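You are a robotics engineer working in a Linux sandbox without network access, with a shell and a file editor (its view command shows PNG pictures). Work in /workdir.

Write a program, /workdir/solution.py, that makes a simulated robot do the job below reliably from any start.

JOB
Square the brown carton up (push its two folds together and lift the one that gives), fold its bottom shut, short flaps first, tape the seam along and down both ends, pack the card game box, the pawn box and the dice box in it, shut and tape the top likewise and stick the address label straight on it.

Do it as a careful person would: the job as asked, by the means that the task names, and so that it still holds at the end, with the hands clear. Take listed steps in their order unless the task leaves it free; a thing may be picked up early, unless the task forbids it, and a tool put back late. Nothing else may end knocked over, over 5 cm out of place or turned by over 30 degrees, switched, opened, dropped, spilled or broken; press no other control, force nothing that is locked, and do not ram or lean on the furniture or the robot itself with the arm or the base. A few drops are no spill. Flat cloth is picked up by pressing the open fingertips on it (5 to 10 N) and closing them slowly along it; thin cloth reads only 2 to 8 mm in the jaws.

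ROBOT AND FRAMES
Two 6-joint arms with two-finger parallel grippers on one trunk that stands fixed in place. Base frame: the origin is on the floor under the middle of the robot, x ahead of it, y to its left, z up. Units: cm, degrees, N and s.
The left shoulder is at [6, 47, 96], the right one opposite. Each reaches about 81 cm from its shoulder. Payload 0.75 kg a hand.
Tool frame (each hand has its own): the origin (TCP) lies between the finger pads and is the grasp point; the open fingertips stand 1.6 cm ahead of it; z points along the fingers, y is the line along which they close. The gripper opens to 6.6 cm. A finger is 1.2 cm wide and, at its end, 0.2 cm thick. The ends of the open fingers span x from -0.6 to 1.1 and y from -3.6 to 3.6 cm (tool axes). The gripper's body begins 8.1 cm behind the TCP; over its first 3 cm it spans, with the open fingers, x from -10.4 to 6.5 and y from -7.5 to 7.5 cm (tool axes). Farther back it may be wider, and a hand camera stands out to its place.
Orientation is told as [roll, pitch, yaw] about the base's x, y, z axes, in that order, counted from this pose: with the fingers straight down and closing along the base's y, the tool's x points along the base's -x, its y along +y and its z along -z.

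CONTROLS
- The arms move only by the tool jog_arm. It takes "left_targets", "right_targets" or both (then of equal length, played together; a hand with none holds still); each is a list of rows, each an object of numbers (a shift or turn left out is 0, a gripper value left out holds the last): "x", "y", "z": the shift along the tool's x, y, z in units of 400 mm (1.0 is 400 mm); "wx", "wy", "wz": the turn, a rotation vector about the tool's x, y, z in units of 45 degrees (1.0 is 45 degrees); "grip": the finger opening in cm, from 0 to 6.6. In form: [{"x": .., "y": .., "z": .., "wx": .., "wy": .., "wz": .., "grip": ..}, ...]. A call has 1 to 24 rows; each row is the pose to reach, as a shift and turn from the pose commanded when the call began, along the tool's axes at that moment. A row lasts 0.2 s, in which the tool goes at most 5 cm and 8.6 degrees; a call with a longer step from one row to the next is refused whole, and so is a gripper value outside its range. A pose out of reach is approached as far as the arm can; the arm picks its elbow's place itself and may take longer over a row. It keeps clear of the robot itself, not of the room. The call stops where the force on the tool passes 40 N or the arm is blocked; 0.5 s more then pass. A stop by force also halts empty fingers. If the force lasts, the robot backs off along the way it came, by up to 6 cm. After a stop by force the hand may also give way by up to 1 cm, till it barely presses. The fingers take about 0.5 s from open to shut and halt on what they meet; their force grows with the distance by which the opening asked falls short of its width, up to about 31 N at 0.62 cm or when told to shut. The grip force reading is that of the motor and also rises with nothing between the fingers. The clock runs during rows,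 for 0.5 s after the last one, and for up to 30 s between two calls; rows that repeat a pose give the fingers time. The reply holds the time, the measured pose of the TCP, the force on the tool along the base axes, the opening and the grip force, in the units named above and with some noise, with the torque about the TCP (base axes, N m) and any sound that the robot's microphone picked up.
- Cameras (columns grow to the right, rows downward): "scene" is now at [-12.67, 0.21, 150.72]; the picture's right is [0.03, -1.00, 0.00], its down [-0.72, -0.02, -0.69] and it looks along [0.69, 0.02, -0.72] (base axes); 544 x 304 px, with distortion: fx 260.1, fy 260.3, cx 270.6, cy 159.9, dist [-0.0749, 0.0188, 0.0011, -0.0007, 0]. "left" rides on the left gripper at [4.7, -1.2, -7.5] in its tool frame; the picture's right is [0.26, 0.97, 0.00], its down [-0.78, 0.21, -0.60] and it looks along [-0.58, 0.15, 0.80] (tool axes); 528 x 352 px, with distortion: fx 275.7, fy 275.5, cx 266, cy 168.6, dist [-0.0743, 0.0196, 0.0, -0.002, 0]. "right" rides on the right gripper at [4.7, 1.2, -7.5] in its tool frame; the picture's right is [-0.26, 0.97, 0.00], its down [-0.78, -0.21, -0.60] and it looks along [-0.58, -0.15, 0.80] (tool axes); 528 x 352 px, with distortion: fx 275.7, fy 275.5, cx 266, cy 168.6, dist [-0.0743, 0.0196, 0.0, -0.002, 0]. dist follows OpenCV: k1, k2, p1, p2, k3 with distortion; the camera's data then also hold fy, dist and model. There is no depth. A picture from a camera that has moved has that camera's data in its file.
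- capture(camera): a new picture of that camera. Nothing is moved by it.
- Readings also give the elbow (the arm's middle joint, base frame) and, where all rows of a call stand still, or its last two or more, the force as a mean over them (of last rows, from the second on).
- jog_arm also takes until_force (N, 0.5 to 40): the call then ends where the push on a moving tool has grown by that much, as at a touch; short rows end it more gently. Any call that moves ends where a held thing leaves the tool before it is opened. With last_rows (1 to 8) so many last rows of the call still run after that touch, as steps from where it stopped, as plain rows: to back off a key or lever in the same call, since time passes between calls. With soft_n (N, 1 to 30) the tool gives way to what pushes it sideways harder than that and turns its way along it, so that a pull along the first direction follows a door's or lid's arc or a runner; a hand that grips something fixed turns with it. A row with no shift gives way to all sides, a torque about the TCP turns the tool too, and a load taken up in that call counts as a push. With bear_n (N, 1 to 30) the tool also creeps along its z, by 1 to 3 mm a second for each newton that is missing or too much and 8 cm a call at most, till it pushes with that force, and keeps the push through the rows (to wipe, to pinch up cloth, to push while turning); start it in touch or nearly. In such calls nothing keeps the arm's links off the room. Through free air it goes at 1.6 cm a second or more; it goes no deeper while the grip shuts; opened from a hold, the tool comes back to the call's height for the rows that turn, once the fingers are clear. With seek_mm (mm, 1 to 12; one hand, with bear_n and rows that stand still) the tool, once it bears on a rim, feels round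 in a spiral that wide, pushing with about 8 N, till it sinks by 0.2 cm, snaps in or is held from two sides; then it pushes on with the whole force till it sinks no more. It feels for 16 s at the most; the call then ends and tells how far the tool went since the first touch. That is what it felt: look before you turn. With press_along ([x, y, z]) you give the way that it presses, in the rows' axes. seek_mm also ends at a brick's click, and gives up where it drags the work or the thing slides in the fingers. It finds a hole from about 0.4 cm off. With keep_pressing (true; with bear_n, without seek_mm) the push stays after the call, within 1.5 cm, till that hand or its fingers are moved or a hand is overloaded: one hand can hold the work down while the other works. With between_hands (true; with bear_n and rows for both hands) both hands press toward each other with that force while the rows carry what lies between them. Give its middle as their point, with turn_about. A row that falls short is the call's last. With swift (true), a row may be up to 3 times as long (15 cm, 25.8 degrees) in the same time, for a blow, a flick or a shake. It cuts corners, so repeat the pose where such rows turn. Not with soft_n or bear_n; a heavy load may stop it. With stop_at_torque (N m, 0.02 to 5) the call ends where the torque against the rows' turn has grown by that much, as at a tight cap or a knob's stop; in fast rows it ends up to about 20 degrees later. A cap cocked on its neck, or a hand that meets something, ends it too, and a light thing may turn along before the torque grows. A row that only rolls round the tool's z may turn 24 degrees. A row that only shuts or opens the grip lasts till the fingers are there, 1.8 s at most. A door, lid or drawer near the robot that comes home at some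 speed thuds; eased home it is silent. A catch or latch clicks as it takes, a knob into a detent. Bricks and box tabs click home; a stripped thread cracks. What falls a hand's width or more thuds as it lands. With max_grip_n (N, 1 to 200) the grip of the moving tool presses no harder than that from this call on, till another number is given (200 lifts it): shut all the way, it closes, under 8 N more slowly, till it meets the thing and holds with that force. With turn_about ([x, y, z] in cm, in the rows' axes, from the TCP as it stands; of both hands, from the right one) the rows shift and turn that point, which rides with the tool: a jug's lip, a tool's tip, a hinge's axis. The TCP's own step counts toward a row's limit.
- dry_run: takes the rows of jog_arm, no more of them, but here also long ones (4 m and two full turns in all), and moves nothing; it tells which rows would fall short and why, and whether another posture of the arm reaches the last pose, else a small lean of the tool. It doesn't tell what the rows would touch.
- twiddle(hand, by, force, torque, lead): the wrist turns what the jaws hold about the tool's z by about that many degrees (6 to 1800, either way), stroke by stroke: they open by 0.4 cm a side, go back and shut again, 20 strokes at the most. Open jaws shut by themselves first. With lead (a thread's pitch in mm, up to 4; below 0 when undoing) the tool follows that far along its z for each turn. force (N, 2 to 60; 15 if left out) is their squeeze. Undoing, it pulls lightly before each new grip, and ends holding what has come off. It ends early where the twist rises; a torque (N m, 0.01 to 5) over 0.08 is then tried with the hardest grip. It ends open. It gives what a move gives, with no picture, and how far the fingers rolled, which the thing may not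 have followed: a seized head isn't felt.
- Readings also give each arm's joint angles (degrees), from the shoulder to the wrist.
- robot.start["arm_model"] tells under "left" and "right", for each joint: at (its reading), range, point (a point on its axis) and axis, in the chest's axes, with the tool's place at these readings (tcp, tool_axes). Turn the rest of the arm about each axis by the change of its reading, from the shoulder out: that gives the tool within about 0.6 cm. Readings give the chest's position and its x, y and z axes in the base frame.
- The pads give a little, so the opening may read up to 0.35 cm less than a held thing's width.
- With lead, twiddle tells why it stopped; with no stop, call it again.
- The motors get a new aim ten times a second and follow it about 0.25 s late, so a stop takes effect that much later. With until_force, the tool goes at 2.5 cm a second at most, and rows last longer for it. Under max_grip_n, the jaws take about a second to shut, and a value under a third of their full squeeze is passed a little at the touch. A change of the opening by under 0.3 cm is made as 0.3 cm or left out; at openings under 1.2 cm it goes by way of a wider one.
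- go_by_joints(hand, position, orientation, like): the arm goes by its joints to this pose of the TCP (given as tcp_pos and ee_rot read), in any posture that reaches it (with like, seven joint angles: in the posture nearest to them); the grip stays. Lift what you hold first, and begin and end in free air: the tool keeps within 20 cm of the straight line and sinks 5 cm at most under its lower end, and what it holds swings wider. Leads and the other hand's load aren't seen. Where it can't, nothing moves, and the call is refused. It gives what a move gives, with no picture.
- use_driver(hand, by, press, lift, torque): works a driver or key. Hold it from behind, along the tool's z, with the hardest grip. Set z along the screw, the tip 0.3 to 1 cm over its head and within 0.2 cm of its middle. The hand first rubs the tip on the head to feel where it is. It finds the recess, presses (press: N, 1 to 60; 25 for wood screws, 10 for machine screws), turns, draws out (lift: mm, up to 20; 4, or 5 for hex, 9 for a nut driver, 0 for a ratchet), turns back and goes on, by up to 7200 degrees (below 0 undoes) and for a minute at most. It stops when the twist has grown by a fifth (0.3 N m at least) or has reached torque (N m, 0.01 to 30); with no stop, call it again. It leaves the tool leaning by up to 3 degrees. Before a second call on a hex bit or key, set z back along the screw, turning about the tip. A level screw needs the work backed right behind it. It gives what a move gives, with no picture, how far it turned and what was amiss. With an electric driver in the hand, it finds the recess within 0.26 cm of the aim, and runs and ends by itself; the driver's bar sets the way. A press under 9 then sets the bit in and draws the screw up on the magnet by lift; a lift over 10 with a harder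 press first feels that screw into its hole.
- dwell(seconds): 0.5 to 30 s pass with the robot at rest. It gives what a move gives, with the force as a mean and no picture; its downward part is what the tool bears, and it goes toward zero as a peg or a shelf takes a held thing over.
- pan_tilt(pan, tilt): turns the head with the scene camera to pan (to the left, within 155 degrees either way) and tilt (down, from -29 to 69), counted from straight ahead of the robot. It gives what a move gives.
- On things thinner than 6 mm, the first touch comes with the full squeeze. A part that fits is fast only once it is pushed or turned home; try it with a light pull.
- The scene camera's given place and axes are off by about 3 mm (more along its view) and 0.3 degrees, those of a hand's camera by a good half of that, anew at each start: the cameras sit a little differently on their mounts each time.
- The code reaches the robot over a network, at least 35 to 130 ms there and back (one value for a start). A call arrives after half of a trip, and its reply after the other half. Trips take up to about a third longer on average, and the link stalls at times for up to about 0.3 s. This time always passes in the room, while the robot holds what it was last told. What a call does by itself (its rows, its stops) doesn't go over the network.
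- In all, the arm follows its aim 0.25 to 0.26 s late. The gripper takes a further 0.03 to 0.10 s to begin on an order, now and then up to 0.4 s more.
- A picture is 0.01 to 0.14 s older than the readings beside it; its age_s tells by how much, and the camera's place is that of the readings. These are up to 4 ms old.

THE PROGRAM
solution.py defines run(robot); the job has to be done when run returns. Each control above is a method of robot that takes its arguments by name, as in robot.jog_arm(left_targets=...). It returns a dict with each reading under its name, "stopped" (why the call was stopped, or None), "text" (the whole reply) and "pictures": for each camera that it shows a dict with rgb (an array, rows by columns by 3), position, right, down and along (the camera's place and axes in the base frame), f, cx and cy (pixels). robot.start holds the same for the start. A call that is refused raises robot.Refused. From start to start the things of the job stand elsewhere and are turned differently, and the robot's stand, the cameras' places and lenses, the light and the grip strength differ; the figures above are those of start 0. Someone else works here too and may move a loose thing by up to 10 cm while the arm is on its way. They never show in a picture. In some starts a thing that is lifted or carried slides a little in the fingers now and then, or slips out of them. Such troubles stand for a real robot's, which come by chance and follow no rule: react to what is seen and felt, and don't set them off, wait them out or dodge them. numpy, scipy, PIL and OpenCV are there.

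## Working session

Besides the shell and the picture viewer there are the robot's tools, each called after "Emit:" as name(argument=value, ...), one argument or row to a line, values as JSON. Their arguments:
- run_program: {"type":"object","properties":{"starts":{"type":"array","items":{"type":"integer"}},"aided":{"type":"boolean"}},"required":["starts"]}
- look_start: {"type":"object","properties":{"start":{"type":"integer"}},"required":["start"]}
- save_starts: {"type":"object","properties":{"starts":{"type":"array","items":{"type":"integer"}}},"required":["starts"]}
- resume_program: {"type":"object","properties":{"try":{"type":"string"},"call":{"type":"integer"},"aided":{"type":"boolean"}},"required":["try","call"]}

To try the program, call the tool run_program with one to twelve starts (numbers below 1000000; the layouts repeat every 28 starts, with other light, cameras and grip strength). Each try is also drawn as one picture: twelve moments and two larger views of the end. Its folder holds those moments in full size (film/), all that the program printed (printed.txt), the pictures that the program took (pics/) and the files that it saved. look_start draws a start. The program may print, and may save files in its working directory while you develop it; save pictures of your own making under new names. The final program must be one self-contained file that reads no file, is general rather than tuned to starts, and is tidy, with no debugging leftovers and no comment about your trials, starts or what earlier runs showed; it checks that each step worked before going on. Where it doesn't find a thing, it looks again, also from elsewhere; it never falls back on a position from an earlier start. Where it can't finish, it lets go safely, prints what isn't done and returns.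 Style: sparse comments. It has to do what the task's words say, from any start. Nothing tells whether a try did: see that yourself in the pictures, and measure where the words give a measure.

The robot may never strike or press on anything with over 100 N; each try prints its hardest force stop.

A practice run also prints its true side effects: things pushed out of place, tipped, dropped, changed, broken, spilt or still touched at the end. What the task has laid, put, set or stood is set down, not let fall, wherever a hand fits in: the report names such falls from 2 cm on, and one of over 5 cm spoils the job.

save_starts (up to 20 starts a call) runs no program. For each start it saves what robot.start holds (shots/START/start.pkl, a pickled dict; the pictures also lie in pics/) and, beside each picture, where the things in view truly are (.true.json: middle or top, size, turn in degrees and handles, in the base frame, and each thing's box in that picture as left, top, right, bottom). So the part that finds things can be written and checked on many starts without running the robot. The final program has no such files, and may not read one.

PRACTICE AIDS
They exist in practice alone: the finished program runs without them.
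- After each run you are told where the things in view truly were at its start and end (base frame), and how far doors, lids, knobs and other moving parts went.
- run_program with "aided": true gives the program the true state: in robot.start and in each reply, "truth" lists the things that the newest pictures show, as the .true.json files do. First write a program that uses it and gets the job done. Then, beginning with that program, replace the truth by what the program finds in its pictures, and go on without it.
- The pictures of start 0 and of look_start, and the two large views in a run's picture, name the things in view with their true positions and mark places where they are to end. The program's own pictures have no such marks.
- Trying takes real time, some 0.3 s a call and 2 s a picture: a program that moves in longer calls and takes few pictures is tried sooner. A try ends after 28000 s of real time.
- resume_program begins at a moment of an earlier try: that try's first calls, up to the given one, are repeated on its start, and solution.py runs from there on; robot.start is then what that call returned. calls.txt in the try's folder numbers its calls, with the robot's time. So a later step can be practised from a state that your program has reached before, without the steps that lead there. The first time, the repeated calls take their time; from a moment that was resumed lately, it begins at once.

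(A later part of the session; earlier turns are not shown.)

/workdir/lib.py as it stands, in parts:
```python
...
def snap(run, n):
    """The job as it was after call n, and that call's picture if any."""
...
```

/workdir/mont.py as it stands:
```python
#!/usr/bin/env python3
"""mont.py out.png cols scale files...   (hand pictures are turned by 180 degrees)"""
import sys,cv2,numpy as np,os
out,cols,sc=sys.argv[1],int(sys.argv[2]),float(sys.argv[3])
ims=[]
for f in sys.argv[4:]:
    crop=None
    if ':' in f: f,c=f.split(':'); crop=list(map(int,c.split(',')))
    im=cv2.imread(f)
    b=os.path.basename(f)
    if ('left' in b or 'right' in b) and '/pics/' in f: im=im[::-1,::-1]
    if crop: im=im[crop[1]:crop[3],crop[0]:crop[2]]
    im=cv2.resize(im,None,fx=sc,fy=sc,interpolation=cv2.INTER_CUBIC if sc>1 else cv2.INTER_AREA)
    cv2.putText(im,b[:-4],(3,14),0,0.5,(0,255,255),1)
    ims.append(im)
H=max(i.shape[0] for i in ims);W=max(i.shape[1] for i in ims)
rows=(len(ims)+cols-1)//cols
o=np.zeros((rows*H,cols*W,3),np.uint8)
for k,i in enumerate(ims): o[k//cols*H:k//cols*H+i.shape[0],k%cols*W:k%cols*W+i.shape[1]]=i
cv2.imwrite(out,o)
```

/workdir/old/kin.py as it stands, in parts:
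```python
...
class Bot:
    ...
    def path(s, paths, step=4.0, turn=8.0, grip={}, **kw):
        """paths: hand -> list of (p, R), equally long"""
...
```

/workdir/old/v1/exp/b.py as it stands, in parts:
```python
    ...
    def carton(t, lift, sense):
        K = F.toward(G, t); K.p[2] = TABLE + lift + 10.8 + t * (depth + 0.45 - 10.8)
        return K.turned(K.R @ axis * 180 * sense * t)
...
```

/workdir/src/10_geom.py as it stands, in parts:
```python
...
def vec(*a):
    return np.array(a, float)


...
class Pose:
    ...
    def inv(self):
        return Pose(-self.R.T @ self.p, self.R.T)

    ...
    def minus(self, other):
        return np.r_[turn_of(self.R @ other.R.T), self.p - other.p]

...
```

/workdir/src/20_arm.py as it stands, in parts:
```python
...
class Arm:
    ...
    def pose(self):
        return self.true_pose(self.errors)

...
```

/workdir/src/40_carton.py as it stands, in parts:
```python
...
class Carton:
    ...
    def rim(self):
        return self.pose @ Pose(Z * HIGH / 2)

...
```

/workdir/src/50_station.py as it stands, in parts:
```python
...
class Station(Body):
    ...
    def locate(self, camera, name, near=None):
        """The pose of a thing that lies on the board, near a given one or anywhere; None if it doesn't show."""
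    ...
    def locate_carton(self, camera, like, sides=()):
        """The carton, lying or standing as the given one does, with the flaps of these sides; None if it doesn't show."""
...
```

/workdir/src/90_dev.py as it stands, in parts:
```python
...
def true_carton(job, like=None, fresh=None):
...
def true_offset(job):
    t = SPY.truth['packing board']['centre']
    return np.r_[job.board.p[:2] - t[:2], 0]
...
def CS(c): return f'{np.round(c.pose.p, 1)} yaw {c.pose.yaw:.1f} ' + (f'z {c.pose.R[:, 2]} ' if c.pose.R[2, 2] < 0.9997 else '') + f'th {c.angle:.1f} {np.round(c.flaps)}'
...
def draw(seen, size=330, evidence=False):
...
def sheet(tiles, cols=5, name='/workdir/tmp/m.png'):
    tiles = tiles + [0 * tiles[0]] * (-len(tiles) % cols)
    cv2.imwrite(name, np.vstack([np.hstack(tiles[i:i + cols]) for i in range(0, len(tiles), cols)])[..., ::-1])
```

```bash
cd /workdir && cat > lg <<'E'
#!/bin/bash
# lg [run dir]: log without tape details
cd /workdir; D=$(ls -d runs/*$1 | tail -1); echo $D; grep -v '\] ~' $D/log.txt | sed 's/^  File.* in /@/' | grep -v '^    \|^Traceback\|^$' | sed 's/  */ /g; s/\[ /[/g; s/ \]/]/g; s/\. / /g; s/\.\]/]/g' | awk '/^@/{printf "%s ",$0;next}1'
E
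for s in 1 2 5; do ./lg 064_start$s; done
```

```text
runs/064_start1
[18] see tape gun q0.90 err [-0 -0.3] -1 
[30] Traceback (most recent call last):
@run @experiment @work @survey @find <run_path>.Failed: the label was not found
[30] real time 63.21
runs/064_start2
[18] see tape gun q0.91 err [-0.1 -0.3] -2 (old)
[22] see label q0.96 err [0.1 -0] 0 
[22] see card game box q0.99 err [0 -0.1] 0 
[22] see pawn box q0.96 err [0.1 0] -1 
[22] see dice box q0.93 err [-0 -0.1] -1 
[24] see [51 -5.1 76.6] yaw 104.6 z [0.97 0.25 0] th 2.0 [0 0 0 0] q0.99 
[24] shift 16.78 lean (0, 0)
[28] l tip [43.5 13.1 76.2] miss [-0.1 0.1 0.2 -0.1 -0.4 0] tw -0.07 F [-6.6 15.5 4.9] w 0.0
[28] r tip [52.3 -20.5 76.7] miss [0.8 0.4 -0.2 -0.3 0.5 -0.2] tw 0.06 F [-3.1 -17 1.5] w 6.6
[29] C [51.5 -4.6 76.7] yaw 104.1 z [0.97 0.24 -0] th 2.0 [0 0 0 0]
[30] l tip [43.6 13.1 76.2] miss [-0.4 0.1 0.5 0 -0.3 -0] tw -0.04 F [-6 13.9 3.3] w 0.0
[30] r tip [52.3 -20.5 78.6] miss [1 0.6 -0.7 -0.3 0.4 -0.2] tw 0.03 F [5.4 -13.3 -2.8] w 6.6
[31] C [51.5 -4.6 77.7] yaw 104.0 z [0.97 0.24 -0] th 2.4 [0 0 0 0]
[32] l tip [43.7 13.1 76.2] miss [-0.4 0.1 0.4 0 -0.4 -0.1] tw -0.0 F [-4.1 12.9 -2.7] w 0.0
[32] r tip [52.4 -20 80.8] miss [1.2 0.2 -0.6 -0 0.4 0.1] tw 0.04 F [4 -12.7 -2.1] w 6.6
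[33] C [51.6 -4.3 78.7] yaw 104.3 z [0.97 0.25 -0] th 16.8 [0 0 0 0]
[34] l tip [43.5 13.1 76.3] miss [-0.1 0.1 0.2 -0.1 -0.4 -0.2] tw -0.15 F [3 4.5 -5] w 0.0
[34] r tip [52 -18.3 84.9] miss [1.6 -0 -0.1 -0.1 0.6 0.4] tw 0.1 F [2.1 -10 0.5] w 6.6
[35] C [51.3 -3.4 80.8] yaw 104.7 z [0.97 0.25 0] th 33.4 [0 0 0 0]
[36] l tip [43.3 13.1 76.4] miss [-0.1 0.2 -0.1 -0.3 -0.3 -0.2] tw -0.03 F [4.1 1.4 -6] w 0.0
[36] r tip [51.2 -15.7 88.4] miss [1.4 -0.5 0.5 -0.2 0.7 0.7] tw 0.1 F [2.6 -5.4 1.6] w 6.6
[37] C [50.9 -2.1 82.6] yaw 104.9 z [0.97 0.26 0] th 49.3 [0 0 0 0]
[38] l tip [45.3 6.6 76.7] miss [0.1 -0.1 0.2 -0.1 -0 -0.1] tw -0.02 F [-4.3 7.5 0] w 0.0
[38] r tip [51.9 -19.1 90.7] miss [0.8 -0.1 0.7 -0.5 0.8 0.7] tw -0.05 F [7.6 -1.1 4.2] w 6.6
[39] C [52.2 -7.1 84] yaw 104.0 z [0.97 0.24 -0] th 64.7 [0 0 0 0]
[40] l tip [46.6 1.7 76.8] miss [0.1 0.2 0 -0.1 -0 -0.3] tw -0.04 F [-3.6 7.8 0.8] w 0.0
[40] r tip [52.4 -20.2 92.4] miss [1 -0.5 0.8 -0.3 0.9 0.8] tw -0.03 F [0.9 -2.5 2] w 6.6
[41] C [53 -10 84.8] yaw 104.3 z [0.97 0.25 -0] th 80.1 [0 0 0 0]
[42] l tip [47.4 -3 77.1] miss [-0.1 0.4 -0.1 -0.5 -0.2 -0.1] tw 0.07 F [-4.2 6.3 0.8] w 0.0
[42] r tip [52.7 -21.1 92.9] miss [1.1 -0.3 0.6 -0.3 1.1 0.8] tw -0.1 F [2.8 -0.7 -0.6] w 6.6
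[43] C [53.6 -12.8 85.2] yaw 105.4 z [0.96 0.26 -0] th 94.7 [0 0 0 0]
[44] l tip [46.9 1.1 78] miss [-0.2 -0 -0 0 0.2 -0.2] tw 0.3 F [4.6 -4.9 -3.2] w 0.0
[44] r tip [51.5 -17.8 92.5] miss [0.8 -0.3 1.3 -0.6 1.2 0.3] tw 0.1 F [-3.4 -1.2 11.8] w 6.52
[45] C [52.9 -11.1 84.1] yaw 105.8 z [0.96 0.27 0.01] th 102.6 [0 0 0 0]
[48] r tip [49.6 -10.3 88.1] miss [0.1 0.1 -0 -0.3 0.3 -0] tw -0.01 F [-9.3 -8.4 9.8] w 6.6
[49] C [52 -7.6 81.9] yaw 105.1 z [0.97 0.26 -0] th 135.0 [0 0 0 0]
[52] see [53.8 -15.3 84.1] yaw 106.0 z [0.96 0.27 0] th 77.1 [0 0 0 0] q0.95 err [-0.3 -0.1] 0.2 th+2 [0 -0 0 0]
[55] r tip [44.3 -19.8 91.9] miss [-0.4 0 0.2 0.2 -0.1 -0.2] tw -0.03 F [-2.6 -2.2 3.4] w 0.24
[57] r tip [37.6 -19 101.4] miss [-0.3 0.3 0.2 -0.1 -0 -0.1] tw 0.07 F [0.2 0.7 1.4] w 0.24
[58] C [45 -16.8 89.9] yaw 120.2 z [0.05 0.03 1] th 105.2 [0 0 -2 1]
[63] see [45 -16.9 89] yaw -58.8 th 105.6 [0 0 0 0] q0.68 err [-0.4 -0.4] 1.6 th+0 [0 0 -1 -1]
[71] C [42.3 -16.5 89] yaw -25.3 th 141.5 [8 10 -5 -7]
[73] STOPPED jog_arm stopped in row 3 (right hand): the held thing left the tool; the commanded pose is now the measured one
[75] C [43.1 -17.4 89] yaw -14.5 th 152.2 [-18 -4 -9 -1]
[76] STOPPED jog_arm stopped in row 3 (right hand): the held thing left the tool; the commanded pose is now the measured one
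[78] STOPPED jog_arm stopped in row 4 (left hand): the held thing left the tool; the commanded pose is now the measured one
[80] C [43.9 -18.2 89] yaw -14.2 th 152.2 [-24 -25 1 -1]
[87] STOPPED go_by_joints stopped (right hand): the held thing left the tool; the commanded pose is now the measured one
[87] SOUND heard: thud, thud
[87] Traceback (most recent call last):
@jump @call @call @_answer Refused: it found no way there; nothing moved
During handling of the above exception, another exception occurred:
@run @experiment @work @close_end @fold_short_flaps @see_carton @views @park @reach @travel @jump @jump <run_path>.Failed: the right arm was stopped: stopped (right hand): the held thing left the tool; the commanded pose is now the measured one
[87] real time 240.5
runs/064_start5
[18] see tape gun q0.93 err [0.1 0.3] 0 
[24] see label q0.98 err [0 0] 0 
[24] see card game box q0.96 err [0 0] 1 
[24] see pawn box q0.95 err [0.2 -0] -2 
[24] see dice box q0.95 err [-0.2 -0] -1 
[26] see [48.4 -18.7 76.8] yaw 89.0 z [1 -0.02 0] th 3.9 [0 0 0 0] q0.99 
[26] shift 6.25 lean (30, 30)
[30] l tip [45.9 0.7 76.3] miss [-0.3 -0 -0.5 -0.2 -0.3 0.1] tw -0.01 F [-5.2 20.3 6.3] w 0.0
[30] r tip [45.7 -34.3 77.3] miss [0.4 0.4 -0.6 0.1 0.1 -0.1] tw 0.02 F [-3.3 -17.5 0.8] w 6.61
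[31] C [49.1 -18.8 76.6] yaw 88.4 z [1 -0.03 -0] th 2.0 [0 0 0 0]
[32] l tip [46 0.7 76.3] miss [-0.2 0 -0.7 -0.1 -0.4 0.1] tw 0.04 F [-1.7 19.5 4.8] w 0.0
[32] r tip [45.8 -34.3 78.7] miss [0.6 -0.2 -0.6 0.2 0 -0.1] tw 0.09 F [0.8 -13 -2.7] w 6.61
[33] C [49.1 -18.7 77.2] yaw 88.6 z [1 -0.03 0] th 2.0 [0 0 0 0]
[34] l tip [42.4 -3.1 76.7] miss [-2.2 -0.1 -5.7 -3.7 -4 0.4] tw 0.04 F [-0.6 1.8 -1.2] w 0.0
[34] r tip [44.8 -30.1 80.8] miss [2.2 -0.2 2.6 -0.9 3.8 0.2] tw 0.03 F [0.5 0.9 -2.8] w 6.61
[35] C [48.9 -21.7 76.5] yaw 99.5 z [0.99 0.17 -0] th 2.0 [0 0 0 -0]
[39] see [49 -21.8 76.6] yaw 99.4 z [0.99 0.16 0] th 2.3 [0 0 0 0] q0.97 
[39] Traceback (most recent call last):
@run @experiment @work @stand_up @reach <run_path>.Failed: the right arm has no posture for the work at [31 -33 77]
[39] real time 96.84
```

```bash
cd /workdir && ./lg 064_start6 | grep -v "tip \[" | cut -c1-150; tail -22 runs/064_start6/log.txt | grep "~"; python3 mont.py tmp/m.png 3 1 $(ls runs/064_start1/pics/*.png | grep -v /000_ | tail -9)
```

```text
runs/064_start6
[18] see tape gun q0.91 err [0.1 0.8] 1 
[18] see label q0.99 err [-0.1 0] 0 
[18] see card game box q0.97 err [-0.1 -0] 1 
[18] see pawn box q0.88 err [0 0] -3 
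[18] see dice box q0.95 err [-0.1 -0.2] 0 
[19] see [45.4 -11.5 76.8] yaw 96.6 z [0.99 0.11 0] th 3.7 [0 0 0 0] q0.99 
[19] shift 13.48 lean (0, 0)
[24] C [46 -11 76.6] yaw 96.5 z [0.99 0.11 -0] th 2.1 [0 -0 0 0]
[26] C [46 -11 77.3] yaw 96.6 z [0.99 0.11 -0] th 7.3 [0 -0 0 0]
[28] C [46.1 -10.9 78.4] yaw 96.5 z [0.99 0.11 0] th 15.4 [0 -0 0 0]
[30] C [46 -10 80.5] yaw 96.9 z [0.99 0.12 -0] th 31.9 [0 -0 0 0]
[32] C [45.9 -8.7 82.1] yaw 97.0 z [0.99 0.12 -0] th 46.8 [0 -0 0 0]
[34] C [46.4 -13.7 83.4] yaw 96.5 z [0.99 0.11 -0] th 61.1 [0 -0 0 0]
[36] C [46.8 -16.7 84.4] yaw 96.3 z [0.99 0.11 -0] th 77.4 [0 -0 0 0]
[38] C [46.7 -16.2 84.7] yaw 96.9 z [0.99 0.12 -0] th 92.9 [0 -0 0 0]
[40] C [46.5 -14.8 84.1] yaw 97.1 z [0.99 0.12 0] th 100.7 [0 -0 0 0]
[44] C [45.8 -11.1 81.9] yaw 96.2 z [0.99 0.11 -0] th 135.0 [0 0 0 0]
[47] see [46.8 -18.8 84] yaw 97.6 z [0.99 0.13 0] th 75.0 [0 0 0 0] q0.95 err [-0.1 0.1] 0.9 th+1 [0 0 0 -0]
[53] C [42.4 -17.1 90.2] yaw 119.8 z [0.05 0.02 1] th 105.9 [-0 0 -2 1]
[58] see [42.6 -16.8 89] yaw -58.9 th 107.3 [0 0 0 0] q0.92 err [-0.1 -0] 1.9 th+1 [0 0 -1 -0]
[66] C [42.7 -16.5 89] yaw -60.2 th 102.2 [33 37 -5 -7]
[69] C [42.7 -15.9 89] yaw -58.0 th 97.2 [65 62 -11 -10]
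[72] C [43.2 -16.9 89] yaw -55.5 th 92.7 [118 126 -1 -0]
[78] see [43.1 -16.6 89] yaw -55.1 th 95.0 [63 63 0 0] q0.93 err [-0.1 -0] 1.6 th+2 [2 -3 1 0]
[84] C [42.5 -15.2 89] yaw -57.0 th 92.7 [159 66 -1 -0]
[89] see [43.1 -16.2 89] yaw -56.7 th 94.8 [94 63 0 0] q0.95 err [0 -0] 1.3 th+2 [-21 -3 1 0]
[89] TRUTH USED [43.1 -16.1 89] yaw -58.0 th 92.7 [115 66 -1 -0]
[93] STOPPED jog_arm stopped in row 2 (right hand): the held thing left the tool; the commanded pose is now the measured one
[95] C [43.1 -16.9 89] yaw -59.2 th 92.4 [96 158 -1 -0]
[101] see [42.7 -15.9 89] yaw -58.4 th 94.6 [115 94 -1 -0] q0.94 err [-0.1 -0] 1.6 th+2 [19 -4 0 0]
[110] see [42.9 -17.1 89] yaw -29.3 th 93.4 [115 94 -1 -0] q0.88 err [0 -0.1] 1.1 th+1 [19 -3 -0 -1]
[117] C [43.9 -17.7 89] yaw -18.7 th 92.4 [96 96 30 40]
[121] C [43.4 -17.5 89] yaw -18.7 th 87.7 [96 96 90 90]
[125] see [43.6 -17.8 89] yaw -19.0 th 87.5 [115 94 90 54] q0.77 err [0.2 -0.3] -0.2 th-0 [19 -2 -0 5]
[125] gun (4, 0)
[127] see tape gun q0.89 err [0.2 0.7] 2 
[139] G [0 -0.2 0.1] 2.17
[142] STOPPED jog_arm stopped in row 3 (right hand): the force on the tool passed its limit at 40 N (the readings are from after the stop); the comman
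[142] Traceback (most recent call last):
@run @experiment @work @close_end @tape @run @land @hover @go @move @drive @play <run_path>.Failed: stopped in row 3 (right hand): the force on the to
[142] real time 412.62
    ~~~~~~~~~^^^^^^^^^^^^^^^^^^^
    ~~~~~~~~~~^^^^^^^^^^^^^^^^^^
    ~~~~~~~^^^^^^^^^^^^^^^^^^^^^^^^^^^^^^^^^^^^^^^^^^^^^^^^^^^^^^^^^^^^^^
    ~~~~~~~~~~~~~~^^^^^^^^^^^^^^^^^^^^^^^^^^^^^^^^^^^^^^^^^^^^^^^^^^^^^^^^^^^^^^^^^
    ~~~~~~~~~~^^^^^^^^^^^^^^^^^^^^^^^^^
    ~~~~~~~~~^^^^^^^^^^^^^^^^^^^^^^^^^^^^^^^^^^^^^^^^^^^^^^^^^^^^^^^^^^^^^^^^^^^^^^^^^^^^^^^^
```

View /workdir/tmp/m.png

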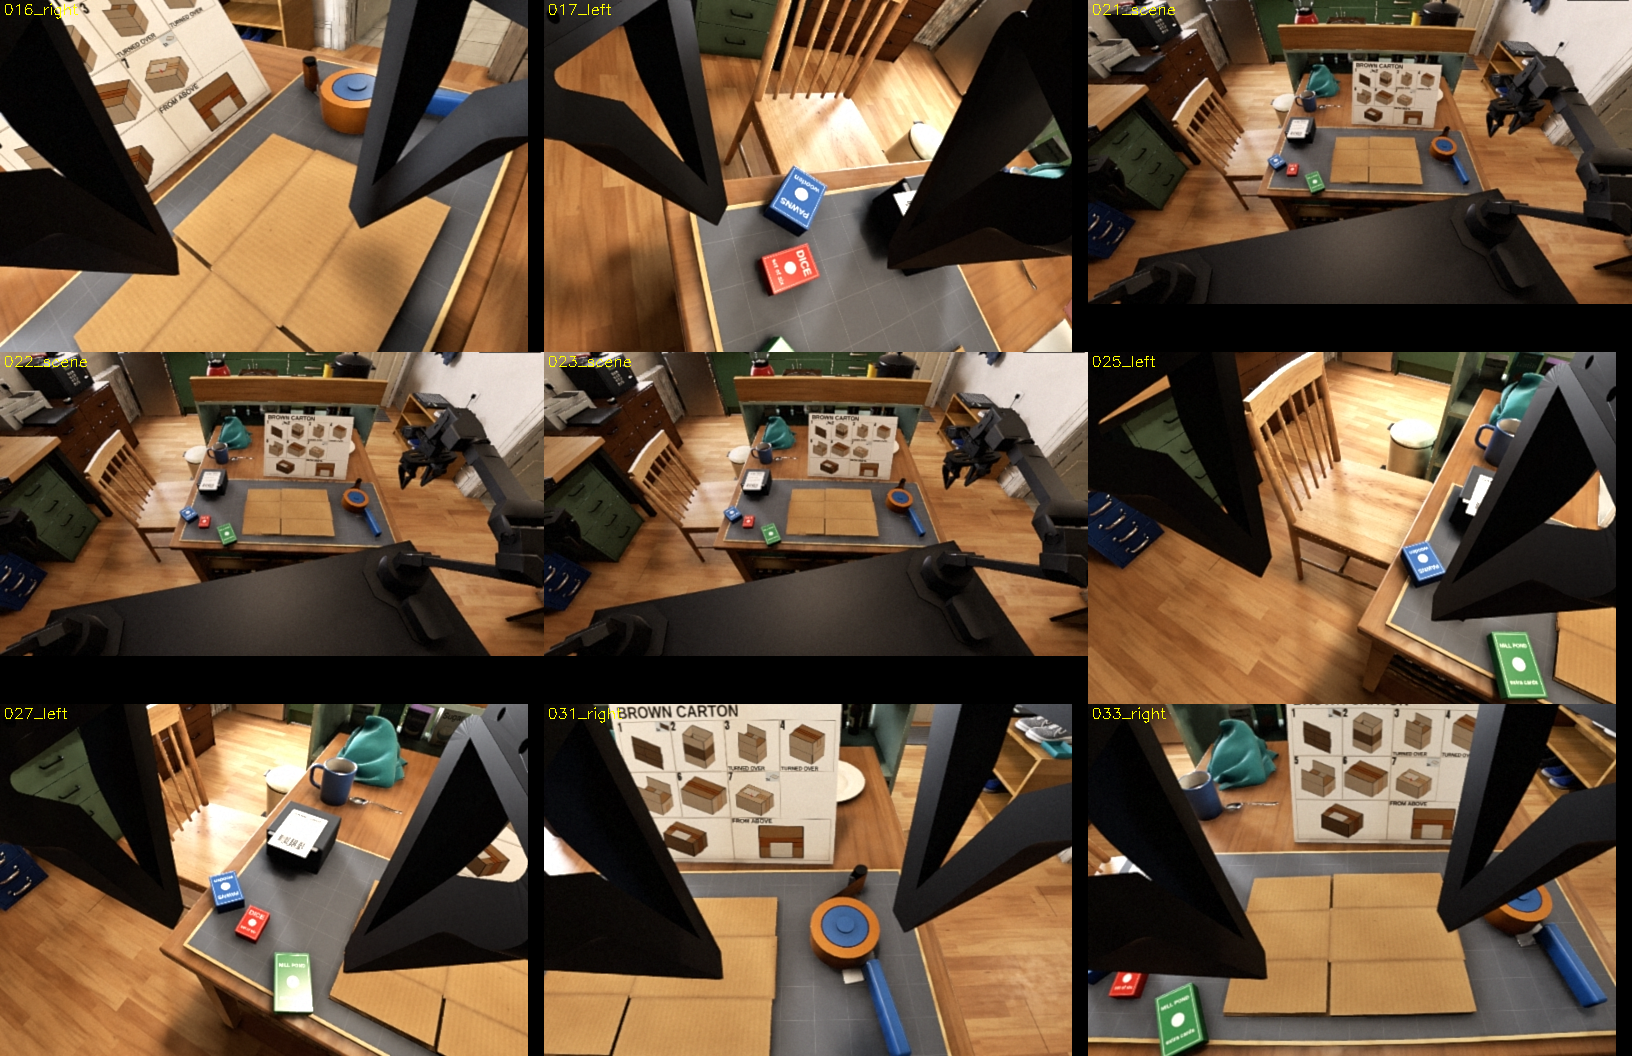

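```bash
cd /workdir
cat > tmp/g.py <<'E'
import sys,time; sys.path.insert(0,'/workdir')
from lib import *
tiles=[]
for n in (18,):
    j,cam=snap('064_start1',n); j.locate(cam,'label'); tiles+= [draw(j.seen),draw(j.seen,evidence=True)]
for r,ns in (('064_start2',(67,68,69,70)),('064_start6',(62,63,64,65,67,68))):
  for n in ns:
    j,cam=snap(r,n); C=j.carton.rim.inv()
    print(r,n,*[f"{a.name[0]} {np.round(C@a.pose@vec(0,-a.side*1.5,1.6),1)} miss {np.round(C.R@a.pose.minus(a.goal)[3:],1)} {np.round(C.R@a.pose.minus(a.goal)[:3],1)}" for a in j.arms])
  print(j.left.errors.round(1),j.right.errors.round(1),true_offset(j))
j,cam=snap('064_start2',63); j.locate_carton(cam,j.carton); tiles+=[draw(j.seen),draw(j.seen,evidence=True)]
j,cam=snap('064_start2',71); j.locate_carton(cam,true_carton(j,j.carton)); tiles+=[draw(j.seen)]
sheet(tiles)
E
python3 tmp/g.py
```

```text
064_start2 67 l [-12.3   0.3   5.6] miss [-0.  -0.  -0.1] [-0.  -0.2 -0.2] r [12.4 -0.5  5.4] miss [ 0.  -0.1 -0.3] [-0.2 -0.4  0.2]
064_start2 68 l [-10.8  -0.1   5.5] miss [-0.2  0.  -0.1] [0.2 0.5 0.4] r [10.7 -0.1  5.5] miss [ 0.2 -0.2 -0.1] [-0.5  0.4 -0.4]
064_start2 69 l [-9.6 -0.4  5.3] miss [-0.2 -0.  -0.1] [-0.   0.3 -0. ] r [10.   0.2  5.5] miss [ 0.6 -0.2  0. ] [-0.3  0.3 -0.8]
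064_start2 70 l [-8.1 -1.   4.1] miss [-0.  -0.2 -0.6] [-0.1  0.8 -0.1] r [6.3 0.8 5. ] miss [-1.7  0.   0.3] [0.1 0.5 1.6]
[ 0.4 -0.   0.2 -1.7  1.9  1.8 -0.1 -0.1 -0.  -0.   0.2 -0.1  0.9  0.4 -0. ] [ 1.5 -0.4  0.7 -4.  -1.2 -5.3 -0.  -0.1 -0.   0.1 -0.1  0.   0.2  0.7 -0.1] [0.18 0.6  0.  ]
064_start6 62 l [-12.3   0.3   5.4] miss [ 0.  -0.2 -0.3] [ 0.2  0.1 -0.2] r [12.4 -0.4  5.6] miss [ 0.   0.  -0.1] [-0.2 -0.   0.4]
064_start6 63 l [-10.7   0.1   5.3] miss [-0.1  0.3 -0.3] [-0.1  0.5  0.1] r [10.8  0.1  5.3] miss [ 0.2  0.  -0.4] [-0.2  0.5 -0.8]
064_start6 64 l [-9.5 -0.2  5.1] miss [-0.1  0.3 -0.3] [-0.1  0.5  0.4] r [10.   0.3  5.2] miss [ 0.6 -0.2 -0.2] [-0.5  0.3 -0.7]
064_start6 65 l [-8.2 -0.4  4.3] miss [-0.1  0.5 -0.4] [0.1 0.2 0.9] r [8.1 0.9 4.5] miss [ 0.  -0.1 -0.2] [-0.4 -0.1  0.1]
064_start6 67 l [-7.5 -0.5  3.6] miss [-0.4  0.7  0. ] [0.3 0.8 0.7] r [7.1 1.  3.6] miss [-0.  -0.2  0. ] [-0.5 -0.2  0.3]
064_start6 68 l [-6.9 -0.4  2.5] miss [-0.1  0.8  1.1] [ 0.7 -1.1 -0. ] r [5.4 1.5 2.1] miss [-1.4  0.1  0.7] [0.7 0.9 1.4]
[-1.6 -0.4  0.5  2.6  0.  -1.3 -0.1 -0.1  0.   0.  -0.   0.  -0.1  0.4 -0. ] [ 0.7 -0.1  0.4 -1.7 -2.5 -1.2 -0.  -0.1 -0.  -0.   0.1  0.1 -0.4  0.8 -0.1] [0.13 0.78 0.  ]
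```

View /workdir/tmp/m.png

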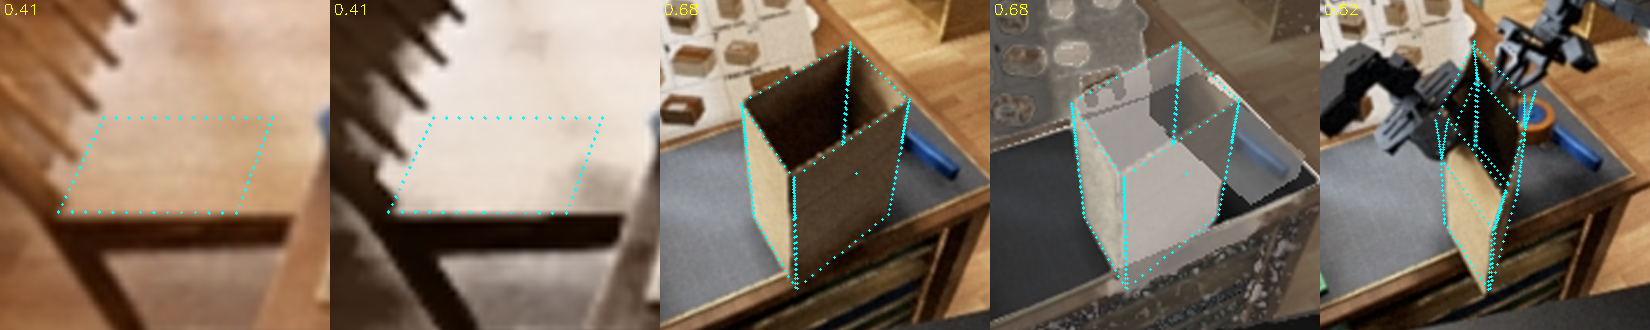

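```bash
cd /workdir && cat > tmp/g.py <<'E'
import sys,time; sys.path.insert(0,'/workdir')
from lib import *
tiles=[]
r='064_start6'
j,cam=snap(r,121); t=true_carton(j,j.carton); C=t.rim.inv()
for n in range(113,126):
    j,cam=snap(r,n)
    print(n,*[f"{a.name[0]} {np.round(C@a.pose@vec(0,a.opening/2,1.6),1)} {np.round(C@a.pose@vec(0,-a.opening/2,1.6),1)} miss {np.round(C.R@a.pose.minus(a.goal)[3:],1)}" for a in j.arms[:1+(n<123)]])
    if cam: c=j.locate_carton(cam,true_carton(j,j.carton)); tiles+=[draw(j.seen,400)]; print('   ',c and CS(c), CS(true_carton(j,j.carton)))
sheet(tiles,3)
E
python3 tmp/g.py | sed 's/  */ /g'
```

```text
113 l [-2.2 10. 6.1] [-3.5 7.9 7.4] miss [ 0.2 -0.1 -0.1] r [-2.1 -6.9 7.8] [-2.5 -9. 5.9] miss [-0.1 0. 0. ]
114 l [-2.3 8.7 6.1] [-3.5 6.5 7.4] miss [ 0.5 0.3 -0.1] r [-1.2 -5.3 7.7] [-1.6 -7.4 5.8] miss [ 0.4 -0.2 -0.1]
115 l [-2.1 7.7 6. ] [-3.3 5.5 7.3] miss [0.9 0.6 0.1] r [-1.2 -3.9 7.5] [-1.6 -6.1 5.6] miss [ 0.2 -0. -0. ]
116 l [-2.9 5.5 5.5] [-4.2 3.2 6.8] miss [ 0.3 -0.3 0.3] r [-1.2 -2.6 6.5] [-1.6 -4.8 4.5] miss [-0.1 -0.1 -0.4]
117 l [-2.9 5.5 5.5] [-4.2 3.2 6.8] miss [ 0.3 -0.3 0.3] r [-1.2 -2.6 6.5] [-1.6 -4.8 4.5] miss [-0.1 -0.1 -0.4]
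 [ 44. -17.7 89. ] yaw -17.8 th 93.6 [96. 96. 30. 40.] [ 43.9 -17.7 89. ] yaw -18.7 th 92.4 [96. 96. 30. 40.]
118 l [-2.9 4.4 4.7] [-4.2 2.1 6.1] miss [ 0.5 -0.2 0.5] r [-1.1 -1.3 5.5] [-1.5 -3.4 3.5] miss [-0.2 0.1 -0.4]
119 l [-3.8 2.9 2.1] [-5.1 0.8 3.4] miss [-0.2 -0.5 -0.3] r [-0.9 -0.1 3.7] [-1.3 -2.2 1.8] miss [-0.2 0.2 -0.4]
120 l [-4. 2.6 0.8] [-5.2 0.5 2. ] miss [-0.3 -0.4 0.4] r [-0.9 -0.1 2. ] [-1.3 -2.1 0.2] miss [-0.2 -0.1 0.1]
121 l [-4. 2.6 0.8] [-5.2 0.5 2. ] miss [-0.3 -0.4 0.4] r [-0.9 -0.1 2. ] [-1.3 -2.1 0.2] miss [-0.2 -0.1 0.1]
 [ 44. -15.4 89. ] yaw -6.1 th 99.5 [96. 96. 90. 90.] [ 43.4 -17.5 89. ] yaw -18.7 th 87.7 [96. 96. 90. 90.]
122 l [-4.4 2.3 0.8] [-9.9 -1.2 0.7] miss [-0.8 -0.4 0.3] r [-0.9 0.1 2. ] [-1.3 -1.9 0.2] miss [-0.3 -0. 0. ]
123 l [-4.4 2.2 0.9] [-10. -1.3 0.7] miss [-0.9 -0.6 0.3]
124 l [-4.4 2.2 0.9] [-10. -1.3 0.7] miss [-0.9 -0.6 0.3]
125 l [-4.4 2.2 0.9] [-10. -1.3 0.7] miss [-0.9 -0.6 0.3]
 [ 43.7 -17.5 89. ] yaw -17.6 th 88.6 [96. 96. 90. 49.] [ 43.5 -17.5 89. ] yaw -18.8 th 87.7 [96. 96. 90. 49.]
```

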